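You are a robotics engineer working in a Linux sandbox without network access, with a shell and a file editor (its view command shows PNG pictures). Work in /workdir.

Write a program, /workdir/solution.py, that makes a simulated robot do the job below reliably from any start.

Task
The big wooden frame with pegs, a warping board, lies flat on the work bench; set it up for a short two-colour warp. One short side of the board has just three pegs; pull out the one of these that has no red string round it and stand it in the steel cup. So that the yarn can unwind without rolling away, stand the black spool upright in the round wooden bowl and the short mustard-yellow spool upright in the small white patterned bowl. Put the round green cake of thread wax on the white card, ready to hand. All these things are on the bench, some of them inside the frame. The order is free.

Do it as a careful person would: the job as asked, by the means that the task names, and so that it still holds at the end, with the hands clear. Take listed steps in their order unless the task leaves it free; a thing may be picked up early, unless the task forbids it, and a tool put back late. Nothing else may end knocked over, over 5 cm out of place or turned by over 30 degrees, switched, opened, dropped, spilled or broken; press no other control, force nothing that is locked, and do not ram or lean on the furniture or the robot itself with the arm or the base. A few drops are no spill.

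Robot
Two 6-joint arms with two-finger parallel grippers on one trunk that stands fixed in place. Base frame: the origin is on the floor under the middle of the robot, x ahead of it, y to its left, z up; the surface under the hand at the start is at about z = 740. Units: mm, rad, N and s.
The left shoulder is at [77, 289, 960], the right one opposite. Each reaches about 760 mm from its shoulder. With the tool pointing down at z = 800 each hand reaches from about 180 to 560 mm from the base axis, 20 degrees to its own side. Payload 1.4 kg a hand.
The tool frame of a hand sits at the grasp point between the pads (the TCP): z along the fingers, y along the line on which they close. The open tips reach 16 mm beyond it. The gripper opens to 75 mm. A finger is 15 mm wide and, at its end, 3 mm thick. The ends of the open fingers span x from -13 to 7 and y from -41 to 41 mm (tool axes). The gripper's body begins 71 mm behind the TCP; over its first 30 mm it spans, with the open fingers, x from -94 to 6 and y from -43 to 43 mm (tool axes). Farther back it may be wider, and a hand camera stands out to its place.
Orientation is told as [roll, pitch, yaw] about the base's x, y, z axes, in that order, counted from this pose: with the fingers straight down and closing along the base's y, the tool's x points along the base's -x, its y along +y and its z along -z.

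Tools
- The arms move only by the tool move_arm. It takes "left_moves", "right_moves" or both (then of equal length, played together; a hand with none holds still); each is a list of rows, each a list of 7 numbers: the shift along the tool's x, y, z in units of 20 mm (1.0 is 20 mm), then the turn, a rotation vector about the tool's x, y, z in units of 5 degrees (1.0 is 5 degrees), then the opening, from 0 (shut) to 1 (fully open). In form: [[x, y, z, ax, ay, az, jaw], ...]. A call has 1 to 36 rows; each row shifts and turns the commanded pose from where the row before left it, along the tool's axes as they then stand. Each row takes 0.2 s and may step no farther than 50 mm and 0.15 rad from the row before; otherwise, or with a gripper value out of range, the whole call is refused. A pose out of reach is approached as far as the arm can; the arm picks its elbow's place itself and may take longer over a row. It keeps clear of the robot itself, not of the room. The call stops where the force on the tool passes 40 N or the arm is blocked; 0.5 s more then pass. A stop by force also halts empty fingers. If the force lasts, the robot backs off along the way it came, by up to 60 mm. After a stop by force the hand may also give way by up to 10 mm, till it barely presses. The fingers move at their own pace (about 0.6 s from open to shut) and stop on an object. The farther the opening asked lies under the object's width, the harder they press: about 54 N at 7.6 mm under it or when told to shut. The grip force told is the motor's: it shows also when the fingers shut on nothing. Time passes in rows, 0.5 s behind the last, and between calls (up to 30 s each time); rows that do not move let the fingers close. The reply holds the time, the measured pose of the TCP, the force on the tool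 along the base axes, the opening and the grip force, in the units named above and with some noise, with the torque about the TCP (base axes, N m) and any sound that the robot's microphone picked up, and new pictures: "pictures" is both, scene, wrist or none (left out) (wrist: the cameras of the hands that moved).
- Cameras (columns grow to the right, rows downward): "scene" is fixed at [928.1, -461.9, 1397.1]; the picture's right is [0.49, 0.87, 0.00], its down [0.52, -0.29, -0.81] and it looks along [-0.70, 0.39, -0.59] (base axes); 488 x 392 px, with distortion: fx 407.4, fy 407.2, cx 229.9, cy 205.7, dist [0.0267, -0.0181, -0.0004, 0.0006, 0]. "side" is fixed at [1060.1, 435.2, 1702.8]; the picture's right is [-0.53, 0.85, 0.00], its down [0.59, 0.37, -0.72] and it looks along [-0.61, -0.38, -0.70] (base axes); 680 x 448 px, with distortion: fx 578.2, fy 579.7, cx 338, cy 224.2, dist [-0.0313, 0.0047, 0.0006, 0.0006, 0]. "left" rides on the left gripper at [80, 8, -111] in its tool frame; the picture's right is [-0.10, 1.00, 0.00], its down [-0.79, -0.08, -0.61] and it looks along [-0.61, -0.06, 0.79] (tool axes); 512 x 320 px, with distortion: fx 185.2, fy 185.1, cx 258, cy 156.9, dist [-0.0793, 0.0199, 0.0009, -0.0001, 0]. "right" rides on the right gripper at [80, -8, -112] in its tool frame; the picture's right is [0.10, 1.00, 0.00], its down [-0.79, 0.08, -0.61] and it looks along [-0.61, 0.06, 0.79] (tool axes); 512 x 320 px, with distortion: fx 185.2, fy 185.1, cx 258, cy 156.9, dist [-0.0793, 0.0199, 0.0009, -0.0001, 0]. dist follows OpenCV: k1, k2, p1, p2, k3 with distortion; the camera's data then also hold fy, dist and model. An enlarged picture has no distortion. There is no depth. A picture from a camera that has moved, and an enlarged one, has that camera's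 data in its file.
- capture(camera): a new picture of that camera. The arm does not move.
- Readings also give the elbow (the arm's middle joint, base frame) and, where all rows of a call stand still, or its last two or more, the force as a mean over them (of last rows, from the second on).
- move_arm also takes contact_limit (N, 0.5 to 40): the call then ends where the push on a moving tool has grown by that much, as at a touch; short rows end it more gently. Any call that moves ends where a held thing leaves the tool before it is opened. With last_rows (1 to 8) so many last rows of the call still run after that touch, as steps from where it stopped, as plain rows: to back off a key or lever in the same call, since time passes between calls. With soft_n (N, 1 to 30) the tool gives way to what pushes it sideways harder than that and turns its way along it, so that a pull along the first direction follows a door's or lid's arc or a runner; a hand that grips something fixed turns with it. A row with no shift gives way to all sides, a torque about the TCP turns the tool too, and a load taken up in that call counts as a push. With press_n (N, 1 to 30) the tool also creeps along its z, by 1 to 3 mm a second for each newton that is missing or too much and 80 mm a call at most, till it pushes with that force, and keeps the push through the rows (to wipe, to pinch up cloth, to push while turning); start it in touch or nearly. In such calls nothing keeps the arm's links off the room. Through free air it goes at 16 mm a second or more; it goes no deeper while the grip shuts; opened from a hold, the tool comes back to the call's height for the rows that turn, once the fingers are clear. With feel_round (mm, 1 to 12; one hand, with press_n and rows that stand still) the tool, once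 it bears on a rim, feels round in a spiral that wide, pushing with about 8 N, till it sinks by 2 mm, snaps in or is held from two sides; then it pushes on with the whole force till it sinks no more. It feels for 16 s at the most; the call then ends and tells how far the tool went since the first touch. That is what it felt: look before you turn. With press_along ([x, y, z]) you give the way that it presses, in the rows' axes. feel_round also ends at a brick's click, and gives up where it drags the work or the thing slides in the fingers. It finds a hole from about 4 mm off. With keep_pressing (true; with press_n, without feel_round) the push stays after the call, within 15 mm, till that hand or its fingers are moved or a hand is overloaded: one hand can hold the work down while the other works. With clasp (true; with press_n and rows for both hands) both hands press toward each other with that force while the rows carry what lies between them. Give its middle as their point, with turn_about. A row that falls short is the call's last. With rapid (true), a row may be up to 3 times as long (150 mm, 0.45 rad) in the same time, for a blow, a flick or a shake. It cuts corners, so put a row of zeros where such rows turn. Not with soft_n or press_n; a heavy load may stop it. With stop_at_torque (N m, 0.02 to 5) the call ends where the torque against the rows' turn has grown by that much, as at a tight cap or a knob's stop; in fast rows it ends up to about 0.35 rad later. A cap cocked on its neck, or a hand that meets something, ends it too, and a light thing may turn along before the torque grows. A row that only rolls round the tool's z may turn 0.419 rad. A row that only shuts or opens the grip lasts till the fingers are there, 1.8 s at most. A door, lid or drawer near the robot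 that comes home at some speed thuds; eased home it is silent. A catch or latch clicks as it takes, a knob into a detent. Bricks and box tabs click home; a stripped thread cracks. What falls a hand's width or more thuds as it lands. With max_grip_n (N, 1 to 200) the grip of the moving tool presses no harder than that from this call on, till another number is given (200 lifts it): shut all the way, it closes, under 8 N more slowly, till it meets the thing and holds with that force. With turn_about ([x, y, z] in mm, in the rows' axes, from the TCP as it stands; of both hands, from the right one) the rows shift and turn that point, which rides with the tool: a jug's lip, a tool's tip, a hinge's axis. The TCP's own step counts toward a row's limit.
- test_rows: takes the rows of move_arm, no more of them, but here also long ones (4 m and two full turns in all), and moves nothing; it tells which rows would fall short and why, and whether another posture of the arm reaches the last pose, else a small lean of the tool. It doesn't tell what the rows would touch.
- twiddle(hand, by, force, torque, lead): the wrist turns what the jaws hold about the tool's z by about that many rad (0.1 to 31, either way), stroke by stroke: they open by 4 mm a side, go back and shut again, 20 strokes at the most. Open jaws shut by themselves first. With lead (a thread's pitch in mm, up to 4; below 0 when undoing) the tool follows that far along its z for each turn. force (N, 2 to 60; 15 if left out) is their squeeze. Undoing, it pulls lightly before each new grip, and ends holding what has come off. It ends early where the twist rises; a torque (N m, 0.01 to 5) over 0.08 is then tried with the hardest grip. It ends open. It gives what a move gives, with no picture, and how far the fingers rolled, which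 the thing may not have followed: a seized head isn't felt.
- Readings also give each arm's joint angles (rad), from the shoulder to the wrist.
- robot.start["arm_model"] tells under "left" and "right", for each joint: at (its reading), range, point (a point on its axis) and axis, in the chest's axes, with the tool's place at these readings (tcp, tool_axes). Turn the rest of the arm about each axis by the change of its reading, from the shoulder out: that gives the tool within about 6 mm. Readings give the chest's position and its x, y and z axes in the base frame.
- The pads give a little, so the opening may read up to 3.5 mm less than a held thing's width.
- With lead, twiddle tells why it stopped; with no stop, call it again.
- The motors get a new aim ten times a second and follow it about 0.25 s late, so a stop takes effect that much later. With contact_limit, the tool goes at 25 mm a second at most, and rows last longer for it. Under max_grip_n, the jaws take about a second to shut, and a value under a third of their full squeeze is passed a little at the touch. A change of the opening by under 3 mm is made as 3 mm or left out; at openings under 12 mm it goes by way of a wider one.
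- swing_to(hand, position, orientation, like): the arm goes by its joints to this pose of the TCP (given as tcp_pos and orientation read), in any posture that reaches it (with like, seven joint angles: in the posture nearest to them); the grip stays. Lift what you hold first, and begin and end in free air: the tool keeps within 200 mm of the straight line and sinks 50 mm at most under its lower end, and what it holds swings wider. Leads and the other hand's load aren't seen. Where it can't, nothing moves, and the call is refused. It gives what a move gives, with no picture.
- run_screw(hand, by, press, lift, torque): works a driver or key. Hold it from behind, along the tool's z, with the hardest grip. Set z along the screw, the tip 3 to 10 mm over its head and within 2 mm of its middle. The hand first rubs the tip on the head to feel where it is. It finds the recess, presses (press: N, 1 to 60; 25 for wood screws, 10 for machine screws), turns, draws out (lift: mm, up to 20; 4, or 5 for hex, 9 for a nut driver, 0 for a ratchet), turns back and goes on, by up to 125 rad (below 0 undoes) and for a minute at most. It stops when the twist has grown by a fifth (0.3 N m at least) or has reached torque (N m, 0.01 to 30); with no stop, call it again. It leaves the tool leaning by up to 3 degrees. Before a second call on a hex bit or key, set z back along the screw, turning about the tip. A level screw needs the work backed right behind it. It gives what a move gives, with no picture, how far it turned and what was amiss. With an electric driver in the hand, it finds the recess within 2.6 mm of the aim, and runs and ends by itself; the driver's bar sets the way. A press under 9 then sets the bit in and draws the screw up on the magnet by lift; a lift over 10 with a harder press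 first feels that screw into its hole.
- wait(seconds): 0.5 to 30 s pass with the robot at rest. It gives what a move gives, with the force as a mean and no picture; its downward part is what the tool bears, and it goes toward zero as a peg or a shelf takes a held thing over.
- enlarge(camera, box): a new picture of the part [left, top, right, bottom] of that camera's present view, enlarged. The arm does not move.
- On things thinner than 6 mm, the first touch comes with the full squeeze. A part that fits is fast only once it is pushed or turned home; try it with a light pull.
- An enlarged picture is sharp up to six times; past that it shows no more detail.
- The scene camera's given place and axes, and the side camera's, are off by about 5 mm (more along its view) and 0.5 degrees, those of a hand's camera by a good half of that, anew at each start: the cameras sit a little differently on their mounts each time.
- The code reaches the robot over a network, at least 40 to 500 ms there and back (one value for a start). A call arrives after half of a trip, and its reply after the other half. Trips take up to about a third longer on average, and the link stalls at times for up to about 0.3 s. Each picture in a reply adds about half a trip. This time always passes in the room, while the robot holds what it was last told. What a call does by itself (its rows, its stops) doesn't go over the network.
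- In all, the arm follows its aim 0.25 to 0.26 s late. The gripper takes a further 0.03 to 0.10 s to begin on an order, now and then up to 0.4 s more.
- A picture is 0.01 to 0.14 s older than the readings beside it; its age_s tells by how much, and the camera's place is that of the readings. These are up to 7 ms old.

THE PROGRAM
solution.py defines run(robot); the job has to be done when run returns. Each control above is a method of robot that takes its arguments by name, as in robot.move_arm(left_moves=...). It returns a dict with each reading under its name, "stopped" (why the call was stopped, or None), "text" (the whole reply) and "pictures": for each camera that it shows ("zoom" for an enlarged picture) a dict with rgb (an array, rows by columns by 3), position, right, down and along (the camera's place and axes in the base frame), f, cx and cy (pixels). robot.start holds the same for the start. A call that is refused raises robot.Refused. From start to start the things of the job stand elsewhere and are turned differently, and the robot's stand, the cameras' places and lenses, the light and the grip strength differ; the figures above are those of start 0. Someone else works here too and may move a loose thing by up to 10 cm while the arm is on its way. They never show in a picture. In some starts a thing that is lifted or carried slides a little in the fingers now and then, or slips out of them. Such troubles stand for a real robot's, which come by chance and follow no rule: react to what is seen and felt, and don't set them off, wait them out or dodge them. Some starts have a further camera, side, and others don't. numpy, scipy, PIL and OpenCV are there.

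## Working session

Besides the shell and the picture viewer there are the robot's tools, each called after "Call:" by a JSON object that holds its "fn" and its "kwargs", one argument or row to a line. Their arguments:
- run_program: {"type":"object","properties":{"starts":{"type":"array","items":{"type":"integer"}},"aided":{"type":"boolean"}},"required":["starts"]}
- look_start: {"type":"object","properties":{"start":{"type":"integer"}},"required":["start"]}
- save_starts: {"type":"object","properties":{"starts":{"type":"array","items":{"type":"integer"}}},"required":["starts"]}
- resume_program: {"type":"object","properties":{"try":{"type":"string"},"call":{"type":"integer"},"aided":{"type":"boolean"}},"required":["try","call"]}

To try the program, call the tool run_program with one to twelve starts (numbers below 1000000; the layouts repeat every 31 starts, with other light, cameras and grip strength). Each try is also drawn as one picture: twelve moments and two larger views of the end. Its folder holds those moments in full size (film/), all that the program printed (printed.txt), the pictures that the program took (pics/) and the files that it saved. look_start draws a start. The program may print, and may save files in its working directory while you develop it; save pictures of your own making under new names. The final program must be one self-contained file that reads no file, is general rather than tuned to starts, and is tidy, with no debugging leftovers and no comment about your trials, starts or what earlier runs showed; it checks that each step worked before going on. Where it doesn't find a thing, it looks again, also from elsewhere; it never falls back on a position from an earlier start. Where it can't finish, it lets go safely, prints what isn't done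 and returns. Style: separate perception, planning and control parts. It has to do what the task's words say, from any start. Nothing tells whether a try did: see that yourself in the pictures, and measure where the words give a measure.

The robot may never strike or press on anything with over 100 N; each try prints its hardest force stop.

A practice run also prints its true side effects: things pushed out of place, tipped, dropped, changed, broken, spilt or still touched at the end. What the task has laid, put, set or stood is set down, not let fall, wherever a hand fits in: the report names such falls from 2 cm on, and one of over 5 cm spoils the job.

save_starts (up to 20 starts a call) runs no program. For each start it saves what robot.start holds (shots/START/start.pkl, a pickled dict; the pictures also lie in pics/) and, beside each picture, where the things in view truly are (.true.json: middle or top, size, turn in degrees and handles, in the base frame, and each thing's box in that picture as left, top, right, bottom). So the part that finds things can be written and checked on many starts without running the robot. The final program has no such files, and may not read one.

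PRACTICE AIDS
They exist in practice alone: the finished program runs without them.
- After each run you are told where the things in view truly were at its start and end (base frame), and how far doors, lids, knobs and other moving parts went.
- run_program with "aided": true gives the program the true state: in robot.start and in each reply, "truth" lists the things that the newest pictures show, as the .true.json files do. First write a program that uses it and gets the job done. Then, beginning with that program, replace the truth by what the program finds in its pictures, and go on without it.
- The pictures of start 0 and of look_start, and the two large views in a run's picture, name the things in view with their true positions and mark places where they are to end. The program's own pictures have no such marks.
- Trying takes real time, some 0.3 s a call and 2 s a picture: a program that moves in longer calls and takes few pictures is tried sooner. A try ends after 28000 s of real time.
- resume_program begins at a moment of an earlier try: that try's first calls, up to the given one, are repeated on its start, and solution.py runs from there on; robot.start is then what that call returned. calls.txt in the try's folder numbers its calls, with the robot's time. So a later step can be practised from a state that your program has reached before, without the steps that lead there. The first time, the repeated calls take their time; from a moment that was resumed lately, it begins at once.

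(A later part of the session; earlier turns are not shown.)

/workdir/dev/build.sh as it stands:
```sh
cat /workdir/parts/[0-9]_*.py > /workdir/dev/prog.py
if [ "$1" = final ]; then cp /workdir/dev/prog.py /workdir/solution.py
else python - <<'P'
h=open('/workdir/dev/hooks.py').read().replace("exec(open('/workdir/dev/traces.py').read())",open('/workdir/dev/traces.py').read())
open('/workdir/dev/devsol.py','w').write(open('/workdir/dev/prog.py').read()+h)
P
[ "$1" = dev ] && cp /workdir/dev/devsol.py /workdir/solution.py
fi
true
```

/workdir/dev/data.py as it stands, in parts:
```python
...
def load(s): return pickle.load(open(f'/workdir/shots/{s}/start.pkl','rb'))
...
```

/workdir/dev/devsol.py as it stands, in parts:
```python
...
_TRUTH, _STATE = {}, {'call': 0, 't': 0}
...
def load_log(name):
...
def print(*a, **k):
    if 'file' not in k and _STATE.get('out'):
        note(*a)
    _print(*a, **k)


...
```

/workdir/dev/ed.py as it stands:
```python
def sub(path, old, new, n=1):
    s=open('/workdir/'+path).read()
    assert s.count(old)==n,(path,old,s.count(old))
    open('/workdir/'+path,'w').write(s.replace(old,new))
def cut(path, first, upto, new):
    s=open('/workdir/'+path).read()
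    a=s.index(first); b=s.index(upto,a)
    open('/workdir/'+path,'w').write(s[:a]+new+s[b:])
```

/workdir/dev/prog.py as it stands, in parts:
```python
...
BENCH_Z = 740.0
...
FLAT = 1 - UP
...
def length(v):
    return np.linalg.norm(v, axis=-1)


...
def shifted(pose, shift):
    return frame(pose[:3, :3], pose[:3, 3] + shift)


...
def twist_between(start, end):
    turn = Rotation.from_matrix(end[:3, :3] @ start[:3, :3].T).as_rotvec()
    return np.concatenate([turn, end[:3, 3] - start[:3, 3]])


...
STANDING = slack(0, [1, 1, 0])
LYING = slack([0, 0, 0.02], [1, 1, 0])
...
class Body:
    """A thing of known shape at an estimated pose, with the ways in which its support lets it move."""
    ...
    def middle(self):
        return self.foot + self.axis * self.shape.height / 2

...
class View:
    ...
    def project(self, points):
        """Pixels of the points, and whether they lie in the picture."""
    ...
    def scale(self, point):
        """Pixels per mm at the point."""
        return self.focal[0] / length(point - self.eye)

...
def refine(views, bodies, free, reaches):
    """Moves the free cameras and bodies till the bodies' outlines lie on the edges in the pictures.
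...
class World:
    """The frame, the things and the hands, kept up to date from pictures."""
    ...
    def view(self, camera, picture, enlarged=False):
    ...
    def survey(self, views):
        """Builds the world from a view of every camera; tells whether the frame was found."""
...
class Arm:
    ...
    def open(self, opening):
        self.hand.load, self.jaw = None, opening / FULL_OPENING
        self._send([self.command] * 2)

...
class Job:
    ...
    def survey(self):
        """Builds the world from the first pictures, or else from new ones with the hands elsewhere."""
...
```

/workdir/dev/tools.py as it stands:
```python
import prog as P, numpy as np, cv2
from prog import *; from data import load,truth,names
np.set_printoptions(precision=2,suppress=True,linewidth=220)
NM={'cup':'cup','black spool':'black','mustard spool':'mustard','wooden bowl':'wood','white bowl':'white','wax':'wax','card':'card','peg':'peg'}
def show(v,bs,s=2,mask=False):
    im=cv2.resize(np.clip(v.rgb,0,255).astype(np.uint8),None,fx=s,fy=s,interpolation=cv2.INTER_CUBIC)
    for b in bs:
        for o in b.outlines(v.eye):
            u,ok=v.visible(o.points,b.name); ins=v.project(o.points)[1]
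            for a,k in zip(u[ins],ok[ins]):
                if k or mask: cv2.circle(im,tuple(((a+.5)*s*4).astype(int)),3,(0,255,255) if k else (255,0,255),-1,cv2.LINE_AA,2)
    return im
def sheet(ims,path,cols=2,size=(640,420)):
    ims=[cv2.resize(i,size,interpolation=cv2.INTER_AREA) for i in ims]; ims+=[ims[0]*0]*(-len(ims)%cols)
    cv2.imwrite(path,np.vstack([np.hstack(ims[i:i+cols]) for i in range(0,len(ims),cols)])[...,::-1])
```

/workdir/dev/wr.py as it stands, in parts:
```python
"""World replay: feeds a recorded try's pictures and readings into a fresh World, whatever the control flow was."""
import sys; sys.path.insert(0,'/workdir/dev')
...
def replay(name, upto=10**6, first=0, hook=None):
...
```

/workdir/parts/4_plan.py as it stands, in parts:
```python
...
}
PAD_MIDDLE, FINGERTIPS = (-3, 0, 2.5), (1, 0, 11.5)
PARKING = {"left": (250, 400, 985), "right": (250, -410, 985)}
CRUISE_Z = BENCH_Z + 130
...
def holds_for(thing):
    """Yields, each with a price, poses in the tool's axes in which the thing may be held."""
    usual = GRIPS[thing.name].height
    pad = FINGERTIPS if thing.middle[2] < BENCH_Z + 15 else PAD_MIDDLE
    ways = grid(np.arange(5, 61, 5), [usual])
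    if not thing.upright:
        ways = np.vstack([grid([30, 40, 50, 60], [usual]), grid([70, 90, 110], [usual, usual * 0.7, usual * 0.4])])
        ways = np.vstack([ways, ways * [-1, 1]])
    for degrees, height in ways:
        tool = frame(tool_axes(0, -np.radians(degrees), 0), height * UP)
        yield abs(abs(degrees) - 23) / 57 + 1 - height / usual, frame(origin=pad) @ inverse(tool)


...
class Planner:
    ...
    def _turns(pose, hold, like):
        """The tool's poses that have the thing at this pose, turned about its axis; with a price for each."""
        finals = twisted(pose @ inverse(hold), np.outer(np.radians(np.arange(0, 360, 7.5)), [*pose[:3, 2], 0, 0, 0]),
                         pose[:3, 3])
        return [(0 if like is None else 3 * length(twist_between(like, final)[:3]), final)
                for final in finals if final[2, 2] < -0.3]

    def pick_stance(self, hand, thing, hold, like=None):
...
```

Call:
{"fn": "run_program", "kwargs": {
  "starts": [24,25,26,27,28,29],
  "aided": true
}}

```text
start 24: the program ran to its end; ended at 113 s after 68 calls; force stops 0; side effects: yarn spool tipped; yarn spool tipped; picture: runs/019_start24/film.png
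truly, at the start (base frame, mm): idle peg middle [480.0, -144.0, 863.0], turned -90.0 degrees; steel cup top [460.0, 100.0, 744.0], turned -90.0 degrees; yarn spool middle [470.0, 260.0, 797.0], turned -90.0 degrees; wooden bowl top [600.0, 190.0, 747.0], turned -90.0 degrees; yarn spool middle [340.0, -341.0, 779.0], turned -101.0 degrees; patterned bowl top [500.0, -294.0, 744.0], turned 82.0 degrees; wax cake middle [520.0, 0.0, 748.0], turned -90.0 degrees; warp card middle [610.0, 70.0, 740.0], turned -86.0 degrees; steel cup middle [460.0, 100.0, 798.0], turned -90.0 degrees; wooden bowl middle [600.0, 190.0, 770.0], turned -90.0 degrees; patterned bowl middle [500.0, -294.0, 768.0], turned 82.0 degrees; warping board middle [615.0, 295.0, 776.0], turned -90.0 degrees
truly, at the end (base frame, mm): idle peg middle [480.0, -144.0, 863.0], turned -90.0 degrees; steel cup top [460.0, 100.0, 744.0], turned -90.0 degrees; yarn spool middle [454.0, 341.0, 763.0], turned 133.0 degrees; wooden bowl top [600.0, 190.0, 747.0], turned -90.0 degrees; yarn spool middle [359.0, -290.0, 764.0], turned -170.0 degrees; patterned bowl top [500.0, -294.0, 744.0], turned 82.0 degrees; wax cake middle [520.0, 0.0, 748.0], turned -90.0 degrees; warp card middle [610.0, 70.0, 740.0], turned -86.0 degrees; warping board middle [615.0, 295.0, 776.0], turned -90.0 degrees; wooden bowl middle [600.0, 190.0, 770.0], turned -90.0 degrees; spare peg middle [665.0, 293.0, 753.0], turned -90.0 degrees; spare peg middle [665.0, 323.0, 753.0], turned -90.0 degrees; peg tray middle [665.0, 325.0, 754.0], turned -90.0 degrees; spare peg middle [665.0, 353.0, 753.0], turned -90.0 degrees; start ring middle [578.0, 437.0, 743.0], turned -90.0 degrees; steel cup middle [460.0, 100.0, 798.0], turned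 -90.0 degrees
truly, parts that move: shuttle drawer slides from 0 (shut) to 300 (open) mm: 0 at the start, 0 to 0 on the way, 0 at the end; tool drawer slides from 0 (shut) to 300 (open) mm: 0 at the start, 0 to 0 on the way, 0 at the end; zero key slides from 0 (shut) to 4 (open) mm: -0 at the start, -0 to -0 on the way, -0 at the end; count key slides from 0 (shut) to 4 (open) mm: -0 at the start, -0 to -0 on the way, -0 at the end
Setback: it slipped out of the fingers.
laid
None

start 25: the program ran to its end; ended at 127 s after 82 calls; force stops 0; side effects: yarn spool tipped; yarn spool tipped; picture: runs/019_start25/film.png
truly, at the start (base frame, mm): idle peg middle [480.0, -94.0, 863.0], turned -90.0 degrees; steel cup top [460.0, 150.0, 744.0], turned -90.0 degrees; yarn spool middle [470.0, 310.0, 797.0], turned -90.0 degrees; wooden bowl top [600.0, 240.0, 747.0], turned -90.0 degrees; yarn spool middle [354.0, -230.0, 779.0], turned 68.0 degrees; patterned bowl top [495.0, -287.0, 744.0], turned -40.0 degrees; wax cake middle [520.0, 50.0, 748.0], turned -90.0 degrees; warp card middle [610.0, 120.0, 740.0], turned -86.0 degrees; steel cup middle [460.0, 150.0, 798.0], turned -90.0 degrees; patterned bowl middle [495.0, -287.0, 768.0], turned -40.0 degrees; wooden bowl middle [600.0, 240.0, 770.0], turned -90.0 degrees; end peg middle [687.0, -95.0, 866.0], turned -90.0 degrees; warping board middle [615.0, 345.0, 776.0], turned -90.0 degrees; old warp slip middle [615.0, -25.0, 740.0], its own corners [[583.0, 41.0, 740.0], [572.0, -85.0, 740.0], [647.0, -92.0, 740.0], [658.0, 35.0, 740.0]], 100% lying open; tool drawer middle [486.0, -168.0, 626.0], slid to 0.0 (shut 0.0, open 300.0); pencil middle [650.0, -115.0, 744.0], turned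 -2.0 degrees
truly, at the end (base frame, mm): idle peg middle [480.0, -94.0, 863.0], turned -90.0 degrees; steel cup top [460.0, 150.0, 744.0], turned -90.0 degrees; yarn spool middle [528.0, 354.0, 763.0], turned 16.0 degrees; wooden bowl top [600.0, 240.0, 747.0], turned -90.0 degrees; yarn spool middle [361.0, -293.0, 765.0], turned 30.0 degrees; patterned bowl top [495.0, -287.0, 744.0], turned -40.0 degrees; wax cake middle [520.0, 50.0, 748.0], turned -90.0 degrees; warp card middle [610.0, 120.0, 740.0], turned -86.0 degrees; patterned bowl middle [495.0, -287.0, 768.0], turned -40.0 degrees; steel cup middle [460.0, 150.0, 798.0], turned -90.0 degrees; start ring middle [578.0, 487.0, 743.0], turned -90.0 degrees; warping board middle [615.0, 345.0, 776.0], turned -90.0 degrees; wooden bowl middle [600.0, 240.0, 770.0], turned -90.0 degrees; shuttle drawer middle [487.0, 507.0, 626.0], slid to 0.0 (shut 0.0, open 300.0); idle peg middle [412.0, 793.0, 840.0], turned -90.0 degrees
truly, parts that move: tool drawer slides from 0 (shut) to 300 (open) mm: 0 at the start, 0 to 0 on the way, 0 at the end; zero key slides from 0 (shut) to 4 (open) mm: -0 at the start, -0 to -0 on the way, -0 at the end; count key slides from 0 (shut) to 4 (open) mm: -0 at the start, -0 to -0 on the way, -0 at the end; shuttle drawer slides from 0 (shut) to 300 (open) mm: 0 at the start, 0 to 0 on the way, 0 at the end
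laid
None

start 26: the program ran to its end; ended at 75 s after 50 calls; force stops 0; side effects: yarn spool tipped; picture: runs/019_start26/film.png
truly, at the start (base frame, mm): idle peg middle [430.0, -144.0, 863.0], turned -90.0 degrees; steel cup top [410.0, 100.0, 744.0], turned -90.0 degrees; yarn spool middle [420.0, 260.0, 797.0], turned -90.0 degrees; wooden bowl top [550.0, 190.0, 747.0], turned -90.0 degrees; yarn spool middle [360.0, -354.0, 779.0], turned -130.0 degrees; patterned bowl top [450.0, -250.0, 744.0], turned -90.0 degrees; wax cake middle [470.0, 0.0, 748.0], turned -90.0 degrees; warp card middle [560.0, 70.0, 740.0], turned -86.0 degrees; steel cup middle [410.0, 100.0, 798.0], turned -90.0 degrees; wooden bowl middle [550.0, 190.0, 770.0], turned -90.0 degrees; patterned bowl middle [450.0, -250.0, 768.0], turned -90.0 degrees; warping board middle [565.0, 295.0, 776.0], turned -90.0 degrees; old warp slip middle [565.0, -75.0, 740.0], its own corners [[533.0, -9.0, 740.0], [522.0, -135.0, 740.0], [597.0, -142.0, 740.0], [608.0, -15.0, 740.0]], 100% lying open; zero key middle [612.0, -501.0, 775.0], slid to -0.0 (shut 0.0, open 4.0); end counter middle [600.0, -520.0, 757.0], turned -90.0 degrees; count key middle [612.0, -535.0, 775.0], slid to -0.0 (shut 0.0, open 4.0)
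truly, at the end (base frame, mm): idle peg middle [430.0, -144.0, 863.0], turned -90.0 degrees; steel cup top [410.0, 100.0, 744.0], turned -90.0 degrees; yarn spool middle [420.0, 260.0, 797.0], turned -90.0 degrees; wooden bowl top [550.0, 190.0, 747.0], turned -90.0 degrees; yarn spool middle [278.0, -348.0, 764.0], turned -169.0 degrees; patterned bowl top [450.0, -250.0, 744.0], turned -90.0 degrees; wax cake middle [470.0, 0.0, 748.0], turned -90.0 degrees; warp card middle [560.0, 70.0, 740.0], turned -86.0 degrees; patterned bowl middle [450.0, -250.0, 768.0], turned -90.0 degrees; start ring middle [528.0, 437.0, 743.0], turned -90.0 degrees; steel cup middle [410.0, 100.0, 798.0], turned -90.0 degrees; warping board middle [565.0, 295.0, 776.0], turned -90.0 degrees; shuttle drawer middle [437.0, 457.0, 626.0], slid to 0.0 (shut 0.0, open 300.0); wooden bowl middle [550.0, 190.0, 770.0], turned -90.0 degrees; zero key middle [612.0, -501.0, 775.0], slid to -0.0 (shut 0.0, open 4.0); end counter middle [600.0, -520.0, 757.0], turned -90.0 degrees
truly, parts that move: zero key slides from 0 (shut) to 4 (open) mm: -0 at the start, -0 to -0 on the way, -0 at the end; count key slides from 0 (shut) to 4 (open) mm: -0 at the start, -0 to -0 on the way, -0 at the end; shuttle drawer slides from 0 (shut) to 300 (open) mm: 0 at the start, 0 to 0 on the way, 0 at the end; tool drawer slides from 0 (shut) to 300 (open) mm: 0 at the start, 0 to 0 on the way, 0 at the end
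laid
None

start 27: the program ran to its end; ended at 127 s after 71 calls; force stops 0; side effects: yarn spool tipped; yarn spool tipped; picture: runs/019_start27/film.png
truly, at the start (base frame, mm): idle peg middle [430.0, -144.0, 863.0], turned -90.0 degrees; steel cup top [410.0, 100.0, 744.0], turned -90.0 degrees; yarn spool middle [420.0, 260.0, 797.0], turned -90.0 degrees; wooden bowl top [550.0, 190.0, 747.0], turned -90.0 degrees; yarn spool middle [334.0, -346.0, 779.0], turned 85.0 degrees; patterned bowl top [438.0, -285.0, 744.0], turned 176.0 degrees; wax cake middle [470.0, 0.0, 748.0], turned -90.0 degrees; warp card middle [560.0, 70.0, 740.0], turned -86.0 degrees; steel cup middle [410.0, 100.0, 798.0], turned -90.0 degrees; patterned bowl middle [438.0, -285.0, 768.0], turned 176.0 degrees; wooden bowl middle [550.0, 190.0, 770.0], turned -90.0 degrees; zero key middle [612.0, -501.0, 775.0], slid to -0.0 (shut 0.0, open 4.0); old warp slip middle [565.0, -75.0, 740.0], its own corners [[533.0, -9.0, 740.0], [522.0, -135.0, 740.0], [597.0, -142.0, 740.0], [608.0, -15.0, 740.0]], 100% lying open; end counter middle [600.0, -520.0, 757.0], turned -90.0 degrees; count key middle [612.0, -535.0, 775.0], slid to -0.0 (shut 0.0, open 4.0); warping board middle [565.0, 295.0, 776.0], turned -90.0 degrees
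truly, at the end (base frame, mm): idle peg middle [430.0, -144.0, 863.0], turned -90.0 degrees; steel cup top [410.0, 100.0, 744.0], turned -90.0 degrees; yarn spool middle [453.0, 321.0, 764.0], turned 155.0 degrees; wooden bowl top [550.0, 190.0, 747.0], turned -90.0 degrees; yarn spool middle [340.0, -320.0, 764.0], turned 77.0 degrees; patterned bowl top [438.0, -285.0, 744.0], turned 176.0 degrees; wax cake middle [470.0, 0.0, 748.0], turned -90.0 degrees; warp card middle [560.0, 70.0, 740.0], turned -86.0 degrees; patterned bowl middle [438.0, -285.0, 768.0], turned 176.0 degrees; start ring middle [528.0, 437.0, 743.0], turned -90.0 degrees; idle peg middle [362.0, 743.0, 840.0], turned -90.0 degrees; steel cup middle [410.0, 100.0, 798.0], turned -90.0 degrees; warping board middle [565.0, 295.0, 776.0], turned -90.0 degrees; idle peg middle [431.0, 743.0, 841.0], turned -90.0 degrees; zero key middle [612.0, -501.0, 775.0], slid to -0.0 (shut 0.0, open 4.0); end counter middle [600.0, -520.0, 757.0], turned -90.0 degrees
truly, parts that move: zero key slides from 0 (shut) to 4 (open) mm: -0 at the start, -0 to -0 on the way, -0 at the end; count key slides from 0 (shut) to 4 (open) mm: -0 at the start, -0 to -0 on the way, -0 at the end; shuttle drawer slides from 0 (shut) to 300 (open) mm: 0 at the start, 0 to 0 on the way, 0 at the end; tool drawer slides from 0 (shut) to 300 (open) mm: 0 at the start, 0 to 0 on the way, 0 at the end
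Setback: it slipped out of the fingers.
laid
None

start 28: the program ran to its end; ended at 127 s after 84 calls; force stops 0; side effects: yarn spool tipped; yarn spool tipped; picture: runs/019_start28/film.png
truly, at the start (base frame, mm): idle peg middle [430.0, -144.0, 863.0], turned -90.0 degrees; steel cup top [410.0, 100.0, 744.0], turned -90.0 degrees; yarn spool middle [420.0, 260.0, 797.0], turned -90.0 degrees; wooden bowl top [550.0, 190.0, 747.0], turned -90.0 degrees; yarn spool middle [301.0, -353.0, 779.0], turned 98.0 degrees; patterned bowl top [431.0, -277.0, 744.0], turned 71.0 degrees; wax cake middle [470.0, 0.0, 748.0], turned -90.0 degrees; warp card middle [560.0, 70.0, 740.0], turned -86.0 degrees; steel cup middle [410.0, 100.0, 798.0], turned -90.0 degrees; wooden bowl middle [550.0, 190.0, 770.0], turned -90.0 degrees; patterned bowl middle [431.0, -277.0, 768.0], turned 71.0 degrees; warping board middle [565.0, 295.0, 776.0], turned -90.0 degrees; old warp slip middle [565.0, -75.0, 740.0], its own corners [[533.0, -9.0, 740.0], [522.0, -135.0, 740.0], [597.0, -142.0, 740.0], [608.0, -15.0, 740.0]], 100% lying open; zero key middle [612.0, -501.0, 775.0], slid to -0.0 (shut 0.0, open 4.0); end counter middle [600.0, -520.0, 757.0], turned -90.0 degrees; count key middle [612.0, -535.0, 775.0], slid to -0.0 (shut 0.0, open 4.0)
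truly, at the end (base frame, mm): idle peg middle [430.0, -144.0, 863.0], turned -90.0 degrees; steel cup top [410.0, 100.0, 744.0], turned -90.0 degrees; yarn spool middle [454.0, 318.0, 764.0], turned 73.0 degrees; wooden bowl top [550.0, 190.0, 747.0], turned -90.0 degrees; yarn spool middle [277.0, -349.0, 764.0], turned 170.0 degrees; patterned bowl top [431.0, -277.0, 744.0], turned 71.0 degrees; wax cake middle [470.0, 0.0, 748.0], turned -90.0 degrees; warp card middle [560.0, 70.0, 740.0], turned -86.0 degrees; patterned bowl middle [431.0, -277.0, 768.0], turned 71.0 degrees; start ring middle [528.0, 437.0, 743.0], turned -90.0 degrees; idle peg middle [362.0, 743.0, 840.0], turned -90.0 degrees; steel cup middle [410.0, 100.0, 798.0], turned -90.0 degrees; warping board middle [565.0, 295.0, 776.0], turned -90.0 degrees; idle peg middle [431.0, 743.0, 841.0], turned -90.0 degrees; wooden bowl middle [550.0, 190.0, 770.0], turned -90.0 degrees; spare peg middle [621.0, 351.0, 753.0], turned -90.0 degrees
truly, parts that move: zero key slides from 0 (shut) to 4 (open) mm: -0 at the start, -0 to -0 on the way, -0 at the end; count key slides from 0 (shut) to 4 (open) mm: -0 at the start, -0 to -0 on the way, -0 at the end; shuttle drawer slides from 0 (shut) to 300 (open) mm: 0 at the start, 0 to 0 on the way, 0 at the end; tool drawer slides from 0 (shut) to 300 (open) mm: 0 at the start, 0 to 0 on the way, 0 at the end
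laid
None

start 29: the program ran to its end; ended at 159 s after 85 calls; force stops 0; side effects: yarn spool tipped; yarn spool tipped; picture: runs/019_start29/film.png
truly, at the start (base frame, mm): idle peg middle [430.0, -144.0, 863.0], turned -90.0 degrees; steel cup top [410.0, 100.0, 744.0], turned -90.0 degrees; yarn spool middle [420.0, 260.0, 797.0], turned -90.0 degrees; wooden bowl top [550.0, 190.0, 747.0], turned -90.0 degrees; yarn spool middle [351.0, -258.0, 779.0], turned -164.0 degrees; patterned bowl top [370.0, -351.0, 744.0], turned 89.0 degrees; wax cake middle [470.0, 0.0, 748.0], turned -90.0 degrees; warp card middle [560.0, 70.0, 740.0], turned -86.0 degrees; steel cup middle [410.0, 100.0, 798.0], turned -90.0 degrees; patterned bowl middle [370.0, -351.0, 768.0], turned 89.0 degrees; wooden bowl middle [550.0, 190.0, 770.0], turned -90.0 degrees; warping board middle [565.0, 295.0, 776.0], turned -90.0 degrees; zero key middle [612.0, -501.0, 775.0], slid to -0.0 (shut 0.0, open 4.0); end counter middle [600.0, -520.0, 757.0], turned -90.0 degrees; old warp slip middle [565.0, -75.0, 740.0], its own corners [[533.0, -9.0, 740.0], [522.0, -135.0, 740.0], [597.0, -142.0, 740.0], [608.0, -15.0, 740.0]], 100% lying open; count key middle [612.0, -535.0, 775.0], slid to -0.0 (shut 0.0, open 4.0)
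truly, at the end (base frame, mm): idle peg middle [430.0, -144.0, 863.0], turned -90.0 degrees; steel cup top [410.0, 100.0, 744.0], turned -90.0 degrees; yarn spool middle [430.0, 259.0, 764.0], turned 97.0 degrees; wooden bowl top [550.0, 190.0, 747.0], turned -90.0 degrees; yarn spool middle [454.0, -260.0, 764.0], turned 34.0 degrees; patterned bowl top [370.0, -351.0, 744.0], turned 89.0 degrees; wax cake middle [470.0, 0.0, 748.0], turned -90.0 degrees; warp card middle [560.0, 70.0, 740.0], turned -86.0 degrees; patterned bowl middle [370.0, -351.0, 768.0], turned 89.0 degrees; start ring middle [528.0, 437.0, 743.0], turned -90.0 degrees; idle peg middle [362.0, 743.0, 840.0], turned -90.0 degrees; warping board middle [565.0, 295.0, 776.0], turned -90.0 degrees; steel cup middle [410.0, 100.0, 798.0], turned -90.0 degrees; idle peg middle [431.0, 743.0, 841.0], turned -90.0 degrees; wooden bowl middle [550.0, 190.0, 770.0], turned -90.0 degrees; zero key middle [612.0, -501.0, 775.0], slid to -0.0 (shut 0.0, open 4.0)
truly, parts that move: zero key slides from 0 (shut) to 4 (open) mm: -0 at the start, -0 to -0 on the way, -0 at the end; count key slides from 0 (shut) to 4 (open) mm: -0 at the start, -0 to -0 on the way, -0 at the end; shuttle drawer slides from 0 (shut) to 300 (open) mm: 0 at the start, 0 to 0 on the way, 0 at the end; tool drawer slides from 0 (shut) to 300 (open) mm: 0 at the start, 0 to 0 on the way, 0 at the end
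laid
None
```

```bash
cd /workdir/dev; python - <<'P'
from ed import *
p='parts/4_plan.py'
sub(p,'''PAD_MIDDLE, FINGERTIPS = (-3, 0, 2.5), (1, 0, 11.5)
''','''PAD_MIDDLE, FINGERTIPS = np.array([-3, 0, 2.5]), np.array([1, 0, 11.5])
''')
sub(p,'''    pad = FINGERTIPS if thing.middle[2] < BENCH_Z + 15 else PAD_MIDDLE
''','''    pad = PAD_MIDDLE + (FINGERTIPS - PAD_MIDDLE) * np.interp(thing.middle[2] - BENCH_Z, [15, 35], [1, 0])
''')
sub(p,'''        return [(0 if like is None else 3 * length(twist_between(like, final)[:3]), final)
                for final in finals if final[2, 2] < -0.3]
''','''        return [(3 * abs(final[2, 1]) + (0 if like is None else 3 * length(twist_between(like, final)[:3])), final)
                for final in finals if final[2, 2] < -0.3]
''')
P
cd ..; for s in 24 27; do cut -c1-200 runs/019_start$s/trace.txt | grep -v "look" ; done; for s in 25 26 28 29; do grep -E "LA|lower" runs/019_start$s/trace.txt | cut -c1-250; done
```

```text
[0 0s] pegs True [1.3 8.3 1.1 1.4 8.  8.1 3.6]
[6 0s] redness [[0.04, 0.12], [0.04, 1.27], [1.24, 1.24]]
[12 24s] travel left [250. 400. 985.] h0 t0 off [-0.7 -2.5 -0.1]
[13 29s] travel right [ 303.2 -268.9  885. ] h-67 t54 off [-1.  -0.6 -1.4]
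[16 33s] settle [ 317.2 -303.3  813.1] h-67 t55 off [ 1.3 -0.3  0.4] [-0.4 -0.  -0. ] lag [5.9 0.8 2.9]
[22 40s] lowered   off [1.  0.1 0.1] [ 0.1 -0.1 -0.1] lag [2.6 1.6 1.1]
[24 43s] closed 48.0
[26 51s] travel right [ 347.5 -248.   870. ] h-80 t34 off [-0.  -0.5 -1.5]
[29 55s] settle [ 355.5 -297.4  802.9] h-80 t34 off [ 1.4 -0.8  0.6] [ 0.3 -0.3  0. ] lag [-0.2  0.4  2.6]
[35 61s] lowered touch [ 347.6 -249.6  768.1] off [-0.4  0.4 33.4] [ 0.2  0.8 -0.2] lag [-2.   0.6 10.1]
[41 74s] travel right [ 250. -410.  985.] h0 t0 off [1.4 1.2 0.3]
[45 74s] LAID mustard spool axis [ 1.6 -9.9  0. ] at [ 347.9 -250.   764.4] {'name': 'yarn spool', 'centre': [359.0, -290.0, 764.0], 'size': [48.0, 48.0, 77.0], 'yaw': -170.0, 'tilt': 89, 'foot_top_z'
[47 83s] travel left [445.3 331.8 885. ] h-75 t49 off [-1.7  1.9  2.2]
[50 87s] settle [452.6 298.6 842.3] h-75 t50 off [-1.4 -0.4 -1.1] [-0.4  0.3 -0.1] lag [1.8 3.5 4.3]
[57 94s] lowered   off [-0.7  0.4  0. ] [0.2 0.4 0.1] lag [-0.5 -1.1  4.6]
[59 97s] closed 46.2
[61 107s] STOPPED stopped in row 27 (left hand): the held thing left the tool; the commanded pose is now the measured one
[61 107s] Setback: it slipped out of the fingers.
[68 112s] laid
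[68 112s] None
[0 0s] pegs True [1.6 7.8 0.9 1.2 9.4 9.2 1. ]
[6 0s] redness [[0.05, 0.03], [1.18, 1.08], [1.22, 0.05]]
[12 25s] travel left [250. 400. 985.] h0 t0 off [-3.8 -2.5  0.9]
[13 29s] travel right [ 301.5 -400.6  885. ] h52 t45 off [-0.1 -0.9  1.7]
[15 32s] settle [ 320.4 -375.4  819.3] h52 t45 off [ 0.6 -3.2 -0.4] [-0.2 -0.5  0.1] lag [ 0.7 -4.   1.3]
[23 42s] lowered   off [-0.4 -0.1  1.2] [-0.3 -0.  -0.2] lag [ 2.3 -0.1  2.1]
[27 47s] closed 49.0
[29 56s] STOPPED stopped in row 23 (right hand): the held thing left the tool; the commanded pose is now the measured one
[29 56s] Setback: it slipped out of the fingers.
[38 72s] travel right [ 250. -410.  985.] h0 t0 off [ 3.5 -0.4 -1.2]
[39 77s] travel left [421.7 295.1 885. ] h-82 t54 off [-4.2  1.3  0. ]
[41 80s] settle [421.1 295.5 839.1] h-82 t55 off [-0.8 -2.6  1.5] [-0.5  0.1 -0.5] lag [-4.9 -1.4  1.5]
[47 87s] lowered   off [-1.3 -0.3  1.4] [-0.1 -0.2 -0.2] lag [-4.7  0.2  1.5]
[49 90s] closed 47.6
[52 102s] travel left [438.4 291.6 870. ] h68 t35 off [-3.2 -2.3  0.3]
[54 106s] settle [457.1 338.  798.4] h68 t35 off [ 1.3 -0.1  2.2] [0.2 0.2 0.4] lag [-1.8 -2.5  2.6]
[61 113s] lowered touch [429.7 268.1 766.6] off [ 0.8  0.5 34.4] [ 0.  -0.1 -0.1] lag [-2.4  1.   8.3]
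[67 124s] travel left [250. 400. 985.] h0 t0 off [-0.2 -2.3  0.7]
[71 124s] LAID black spool axis [3.7 9.3 0. ] at [428.9 267.6 762.2] {'name': 'yarn spool', 'centre': [453.0, 321.0, 764.0], 'size': [44.0, 44.0, 113.0], 'yaw': 155.0, 'tilt': 89, 'foot_top_z': [738.0
[71 124s] laid
[71 124s] None
[23 39s] lowered   off [-0.8 -0.3  0. ] [-0.1  0.4  0. ] lag [ 0.6 -1.5  2. ]
[39 62s] lowered touch [ 370.9 -324.8  766.1] off [ 2.  -1.2 30.3] [-1.3 -1.   0.4] lag [ 1.6 -2.9  5.9]
[49 75s] LAID mustard spool axis [-3.8  9.3  0. ] at [ 368.5 -323.7  764.4] {'name': 'yarn spool', 'centre': [361.0, -293.0, 765.0], 'size': [48.0, 48.0, 77.0], 'yaw': 30.0, 'tilt': 89, 'foot_top_z': [736.0, 795.0], 'call': 49}
[61 92s] lowered   off [-1.3  0.7  0.9] [ 0.  -0.1  0.2] lag [1.5 1.4 3.4]
[73 112s] lowered touch [522.6 295.6 774.1] off [ 1.3 -0.3 40.1] [-1.3 -0.5  0.4] lag [ 2.7 -1.4  5.6]
[82 125s] LAID black spool axis [-1.2  9.9  0. ] at [520.8 295.9 762.2] {'name': 'yarn spool', 'centre': [528.0, 354.0, 763.0], 'size': [44.0, 44.0, 113.0], 'yaw': 16.0, 'tilt': 88, 'foot_top_z': [730.0, 796.0], 'call': 82}
[24 38s] lowered   off [-0.4  0.1 -0.5] [0.  0.1 0. ] lag [1.9 0.2 2.8]
[40 60s] lowered touch [ 306.2 -387.   767.9] off [ 0.1  0.  33.6] [-0.2  0.5 -0.2] lag [-1.1  1.7  5.8]
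[50 74s] LAID mustard spool axis [-4.2  9.1  0. ] at [ 306.3 -386.9  764.4] {'name': 'yarn spool', 'centre': [278.0, -348.0, 764.0], 'size': [48.0, 48.0, 77.0], 'yaw': -169.0, 'tilt': 93, 'foot_top_z': [730.0, 798.0], 'call': 50}
[50 74s] LAY: no plan black spool
[23 37s] lowered   off [-1.5  2.2  1.3] [ 0.7  0.2 -0.1] lag [-1.6  1.8  1.1]
[40 62s] lowered touch [ 280.  -391.7  767.9] off [-1.1 -2.2 32.4] [-1.1  0.6  0.4] lag [-1.9 -3.5  7.7]
[50 74s] LAID mustard spool axis [2.4 9.7 0. ] at [ 280.7 -389.4  764.4] {'name': 'yarn spool', 'centre': [277.0, -349.0, 764.0], 'size': [48.0, 48.0, 77.0], 'yaw': 170.0, 'tilt': 93, 'foot_top_z': [728.0, 800.0], 'call': 50}
[61 92s] lowered   off [-1.2 -0.2  1.4] [-0.2 -0.3  0.1] lag [1.  1.4 3.2]
[74 115s] lowered touch [434.9 264.4 768.4] off [-1.  -0.8 35.2] [-0.7  0.2  0.2] lag [-1.7 -0.6 10.9]
[84 126s] LAID black spool axis [2.5 9.7 0. ] at [435.7 265.3 762.2] {'name': 'yarn spool', 'centre': [454.0, 318.0, 764.0], 'size': [44.0, 44.0, 113.0], 'yaw': 73.0, 'tilt': 88, 'foot_top_z': [740.0, 787.0], 'call': 84}
[22 45s] lowered   off [ 3.5 -1.1  1.3] [-0.4 -0.8  0. ] lag [ 1.7 -0.3  2.9]
[39 76s] lowered touch [ 427.6 -223.2  763.1] off [-0.9  0.8 28. ] [ 0.5  0.6 -0.1] lag [-2.6  0.8  7.4]
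[49 88s] LAID mustard spool axis [ 5.6 -8.3  0. ] at [ 428.5 -224.1  764.4] {'name': 'yarn spool', 'centre': [454.0, -260.0, 764.0], 'size': [48.0, 48.0, 77.0], 'yaw': 34.0, 'tilt': 91, 'foot_top_z': [730.0, 798.0], 'call': 49}
[61 112s] lowered   off [ 1.1  0.2 -0.5] [ 0.2 -0.2 -0.1] lag [-0.  -0.3  2.2]
[75 140s] lowered touch [424.4 199.9 767. ] off [ 0.2  0.1 34.3] [-0.4  0.2  0.3] lag [1.8 1.6 9.6]
[85 155s] LAID black spool axis [-1.   9.9  0. ] at [423.8 199.8 762.2] {'name': 'yarn spool', 'centre': [430.0, 259.0, 764.0], 'size': [44.0, 44.0, 113.0], 'yaw': 97.0, 'tilt': 88, 'foot_top_z': [740.0, 787.0], 'call': 85}
```

```bash
cd /workdir; cat runs/019_start24/calls.txt | sed -n 58,64p | cut -c1-250; python - <<'P'
import pickle
for r,a in (('019_start24',59),('019_start27',27)):
    log=pickle.load(open(f'runs/{r}/log.pkl','rb'))
    for n,k,x in log[a:a+4]:
        s='left' if 'left_moves' in k else 'right'
        print(n,len(k.get(s+'_moves',[])),x['time_s'],x[s+'_tcp_pos'],x[s+'_orientation'],x[s+'_width'],x[s+'_finger_force'],x[s+'_force'],[l for l in x['text'].split('\n') if 'ound' in l or 'stop' in l])
P
ls runs/019_start24 runs/019_start24/film
```

```text
58 94.1 s capture
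59 97.0 s move_arm
60 99.5 s move_arm
61 106.8 s move_arm
62 108.7 s move_arm
63 110.5 s move_arm
64 111.5 s move_arm
move_arm 3 97.0 [471.1, 254.8, 811.5] [-0.005, -0.843, -1.334] 46.2 32.4 [-1.2, -0.2, 1.5] []
move_arm 9 99.5 [466.5, 254.6, 839.7] [-0.051, -0.838, -1.298] 44.7 30.1 [-0.9, -0.9, -2.8] []
move_arm 36 106.8 [512.2, 289.6, 860.1] [-0.726, 0.286, 0.684] 0.0 25.3 [-0.4, -0.3, -0.1] ['stopped in row 27 (left hand): the held thing left the tool; the commanded pose is now the measured one']
move_arm 2 108.7 [512.2, 289.6, 860.1] [-0.726, 0.286, 0.684] 74.8 0.0 [-0.9, -0.4, 0.4] []
move_arm 3 46.6 [328.1, -345.9, 797.7] [-0.05, -0.663, 0.928] 49.0 32.9 [-0.4, 1.0, 1.0] []
move_arm 8 49.0 [322.7, -343.5, 828.8] [-0.019, -0.658, 0.908] 49.0 32.8 [-0.1, 0.5, -3.6] []
move_arm 36 55.5 [319.8, -301.9, 860.3] [0.433, 0.38, -0.675] 0.0 42.3 [-0.3, -0.6, 0.0] ['stopped in row 23 (right hand): the held thing left the tool; the commanded pose is now the measured one']
move_arm 1 56.5 [233.8, 394.7, 991.3] [-0.01, -0.028, 0.021] 75.0 0.0 [0.7, 0.0, -0.6] []
runs/019_start24:
calls.txt
film
film.png
laid.pkl
log.pkl
pics
printed.txt
solution.py
trace.txt

runs/019_start24/film:
00_0s.png
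01_21s.png
02_29s.png
03_43s.png
04_51s.png
05_63s.png
06_68s.png
07_74s.png
08_83s.png
09_97s.png
10_107s.png
11_113s.png
```

View /workdir/runs/019_start24/film.png

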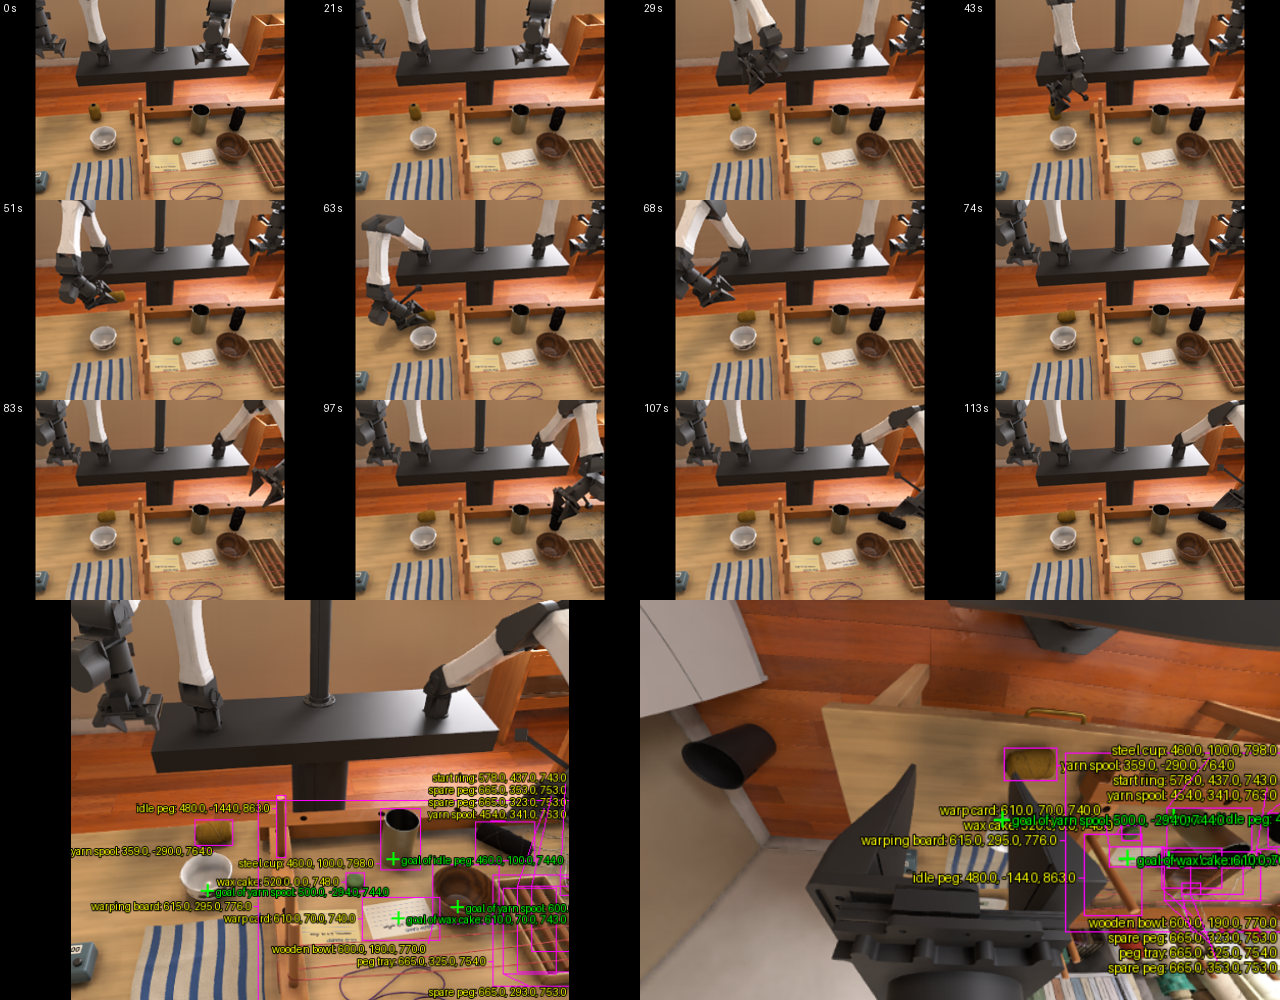

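```bash
cd /workdir/dev; python - <<'P'
from ed import *
p='parts/4_plan.py'
sub(p,'''PAD_MIDDLE, FINGERTIPS = np.array([-3, 0, 2.5]), np.array([1, 0, 11.5])
''','''PAD_MIDDLE, FINGERTIPS = (-3, 0, 2.5), (1, 0, 11.5)
''')
sub(p,'''    pad = PAD_MIDDLE + (FINGERTIPS - PAD_MIDDLE) * np.interp(thing.middle[2] - BENCH_Z, [15, 35], [1, 0])
''','''    pad = FINGERTIPS if thing.middle[2] < BENCH_Z + 15 else PAD_MIDDLE
''')
P
sh build.sh; cat > mk_ends.py <<'P'
from wr import *
import pickle, copy
cases=[]
for s in (24,25,26,27,28,29):
    run='019_start%d'%s; laid=pickle.load(open('/workdir/runs/%s/laid.pkl'%run,'rb'))
    log=load_log(run); W=World(log[0][2]); D._STATE['quiet']=True
    W.survey([W.view(c,p) for c,p in log[0][2]['pictures'].items()])
    first=min(i for i,e in enumerate(log) if e[0]=='move_arm')
    z=[(k['camera'],r['pictures']['zoom']) for n,k,r in log[first-4:first]]
    for name,zz in (('black spool',z[:2]),('mustard spool',z[2:])):
        cases.append((run,name,W.things[name].pose,[W.view(c,p,True) for c,p in zz],[]))
    for name,call,pose in laid:
        got={}
        def hook(W,i,V,Z):
            got[i]=(V,Z)
            if i==call: got['W']=W
        replay(run,call,9999,hook)
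        W=got['W']; t=D._TRUTH[name]
        b=Body(name,pose); b.pose=shifted(pose,(np.array(t['centre'])+getattr(W,'_off',0)-b.middle)*FLAT)
        keys=[k for k in got if k!='W' and k>call-9]
        Z=[v for k in keys for v in got[k][1]]; V=[v for k in keys for v in got[k][0] or []]
        cases.append((run,name,b.pose,Z,V)); print(run,name,[v.camera for v in Z],[v.camera for v in V],b.middle-W.things[name].middle if name in W.things else None)
for c in cases:
    for v in c[3]+c[4]: v.hand=bool(v.hand); v._likeness={}
pickle.dump(cases,open('ends.pkl','wb'))
P
export OMP_NUM_THREADS=1; python mk_ends.py; ls -la ends.pkl; cat > t_e.py <<'P'
from wr import *
import pickle
cases=pickle.load(open('ends.pkl','rb')); ims=[]
for run,name,pose,Z,V in cases:
    if name!=sys.argv[1] or run[-2:] not in sys.argv[2]: continue
    b=Body(name,pose,LYING if pose[2,2]<.5 else STANDING)
    refine([v for v in Z if not v.hand],[b],{b:5*b.freedom},(16,10,6,4,3))
    for v in Z:
        v.rgb=(v.rgb/255)**.6*255
        im=show(v,[b],2); u=v.project(b.middle)[0]*2; r=2*v.scale(b.middle)*b.shape.height*0.62
        M=np.array([[160/r,0,160-u[0]*160/r],[0,160/r,160-u[1]*160/r]])
        ims.append(cv2.warpAffine(im,M,(320,320),flags=cv2.INTER_AREA))
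sheet(ims,'../viz/a.png',5,(320,320))
P
python t_e.py "mustard spool" 24,25,28,29
```

```text
019_start24 mustard spool ['right', 'scene', 'side'] ['right', 'scene', 'side'] [ 0.98 -1.23  0.  ]
019_start25 mustard spool ['right', 'scene', 'side'] ['right', 'scene', 'side'] [ 0.7 -0.9  0. ]
019_start25 black spool ['left', 'scene'] ['left', 'scene', 'side'] [ 1.2  -0.19  0.  ]
019_start26 mustard spool ['right', 'scene', 'side'] ['right', 'scene', 'side'] [-0.35 -1.7   0.  ]
019_start27 black spool ['left', 'scene', 'side'] ['left', 'scene', 'side'] [ 1.98 -0.65  0.  ]
019_start28 mustard spool ['right', 'scene', 'side'] ['right', 'scene', 'side'] [-0.22 -1.32  0.  ]
019_start28 black spool ['left', 'scene', 'side'] ['left', 'scene', 'side'] [ 2.93 -2.49  0.  ]
019_start29 mustard spool ['right', 'scene', 'side'] ['right', 'scene', 'side'] [-0.37 -0.16  0.  ]
019_start29 black spool ['left', 'scene', 'side'] ['left', 'scene', 'side'] [ 3.85 -1.19  0.  ]
-rw-r--r-- 1 agent agent 631354934 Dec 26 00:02 ends.pkl
```

View /workdir/viz/a.png

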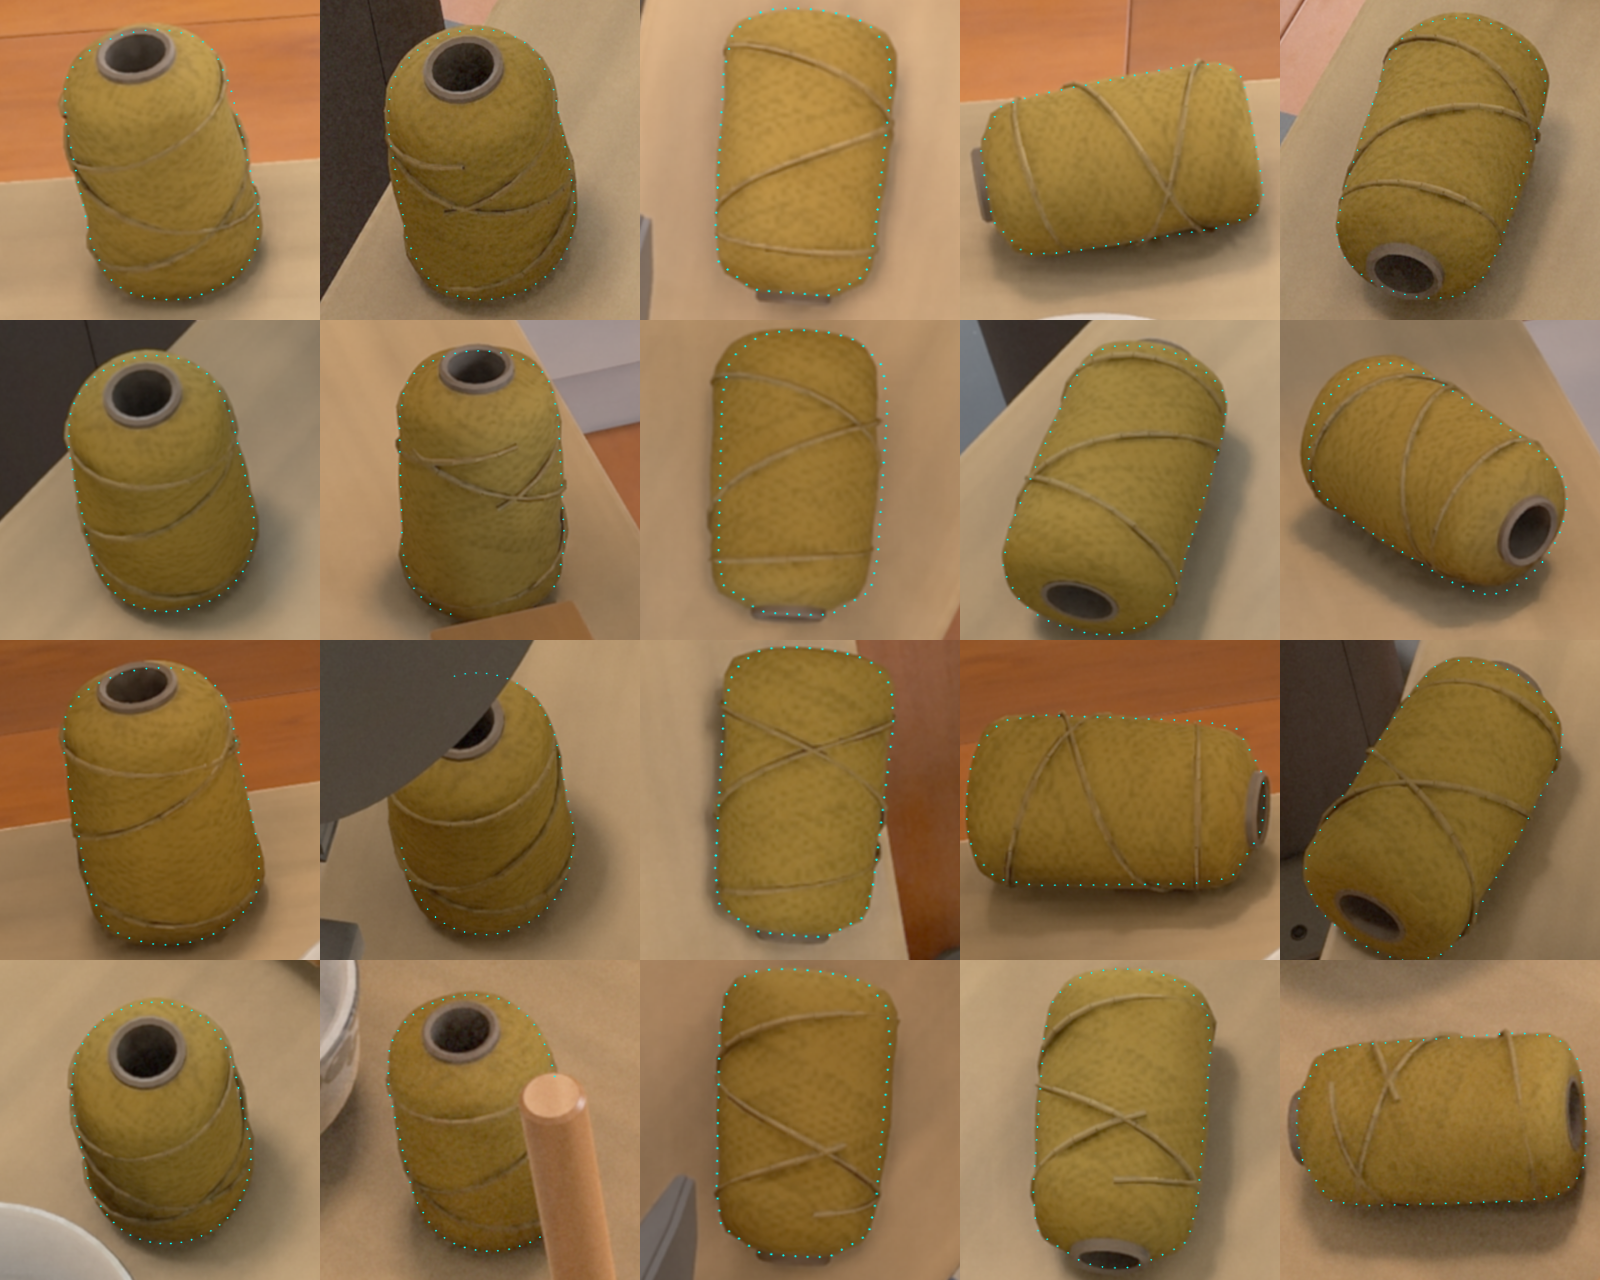

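```bash
cd /workdir/dev; export OMP_NUM_THREADS=1; sed -i 's/\*\*.6\*255/**.45*255/' t_e.py; python t_e.py "black spool" 25,27,28
```

```text
(no output)
```

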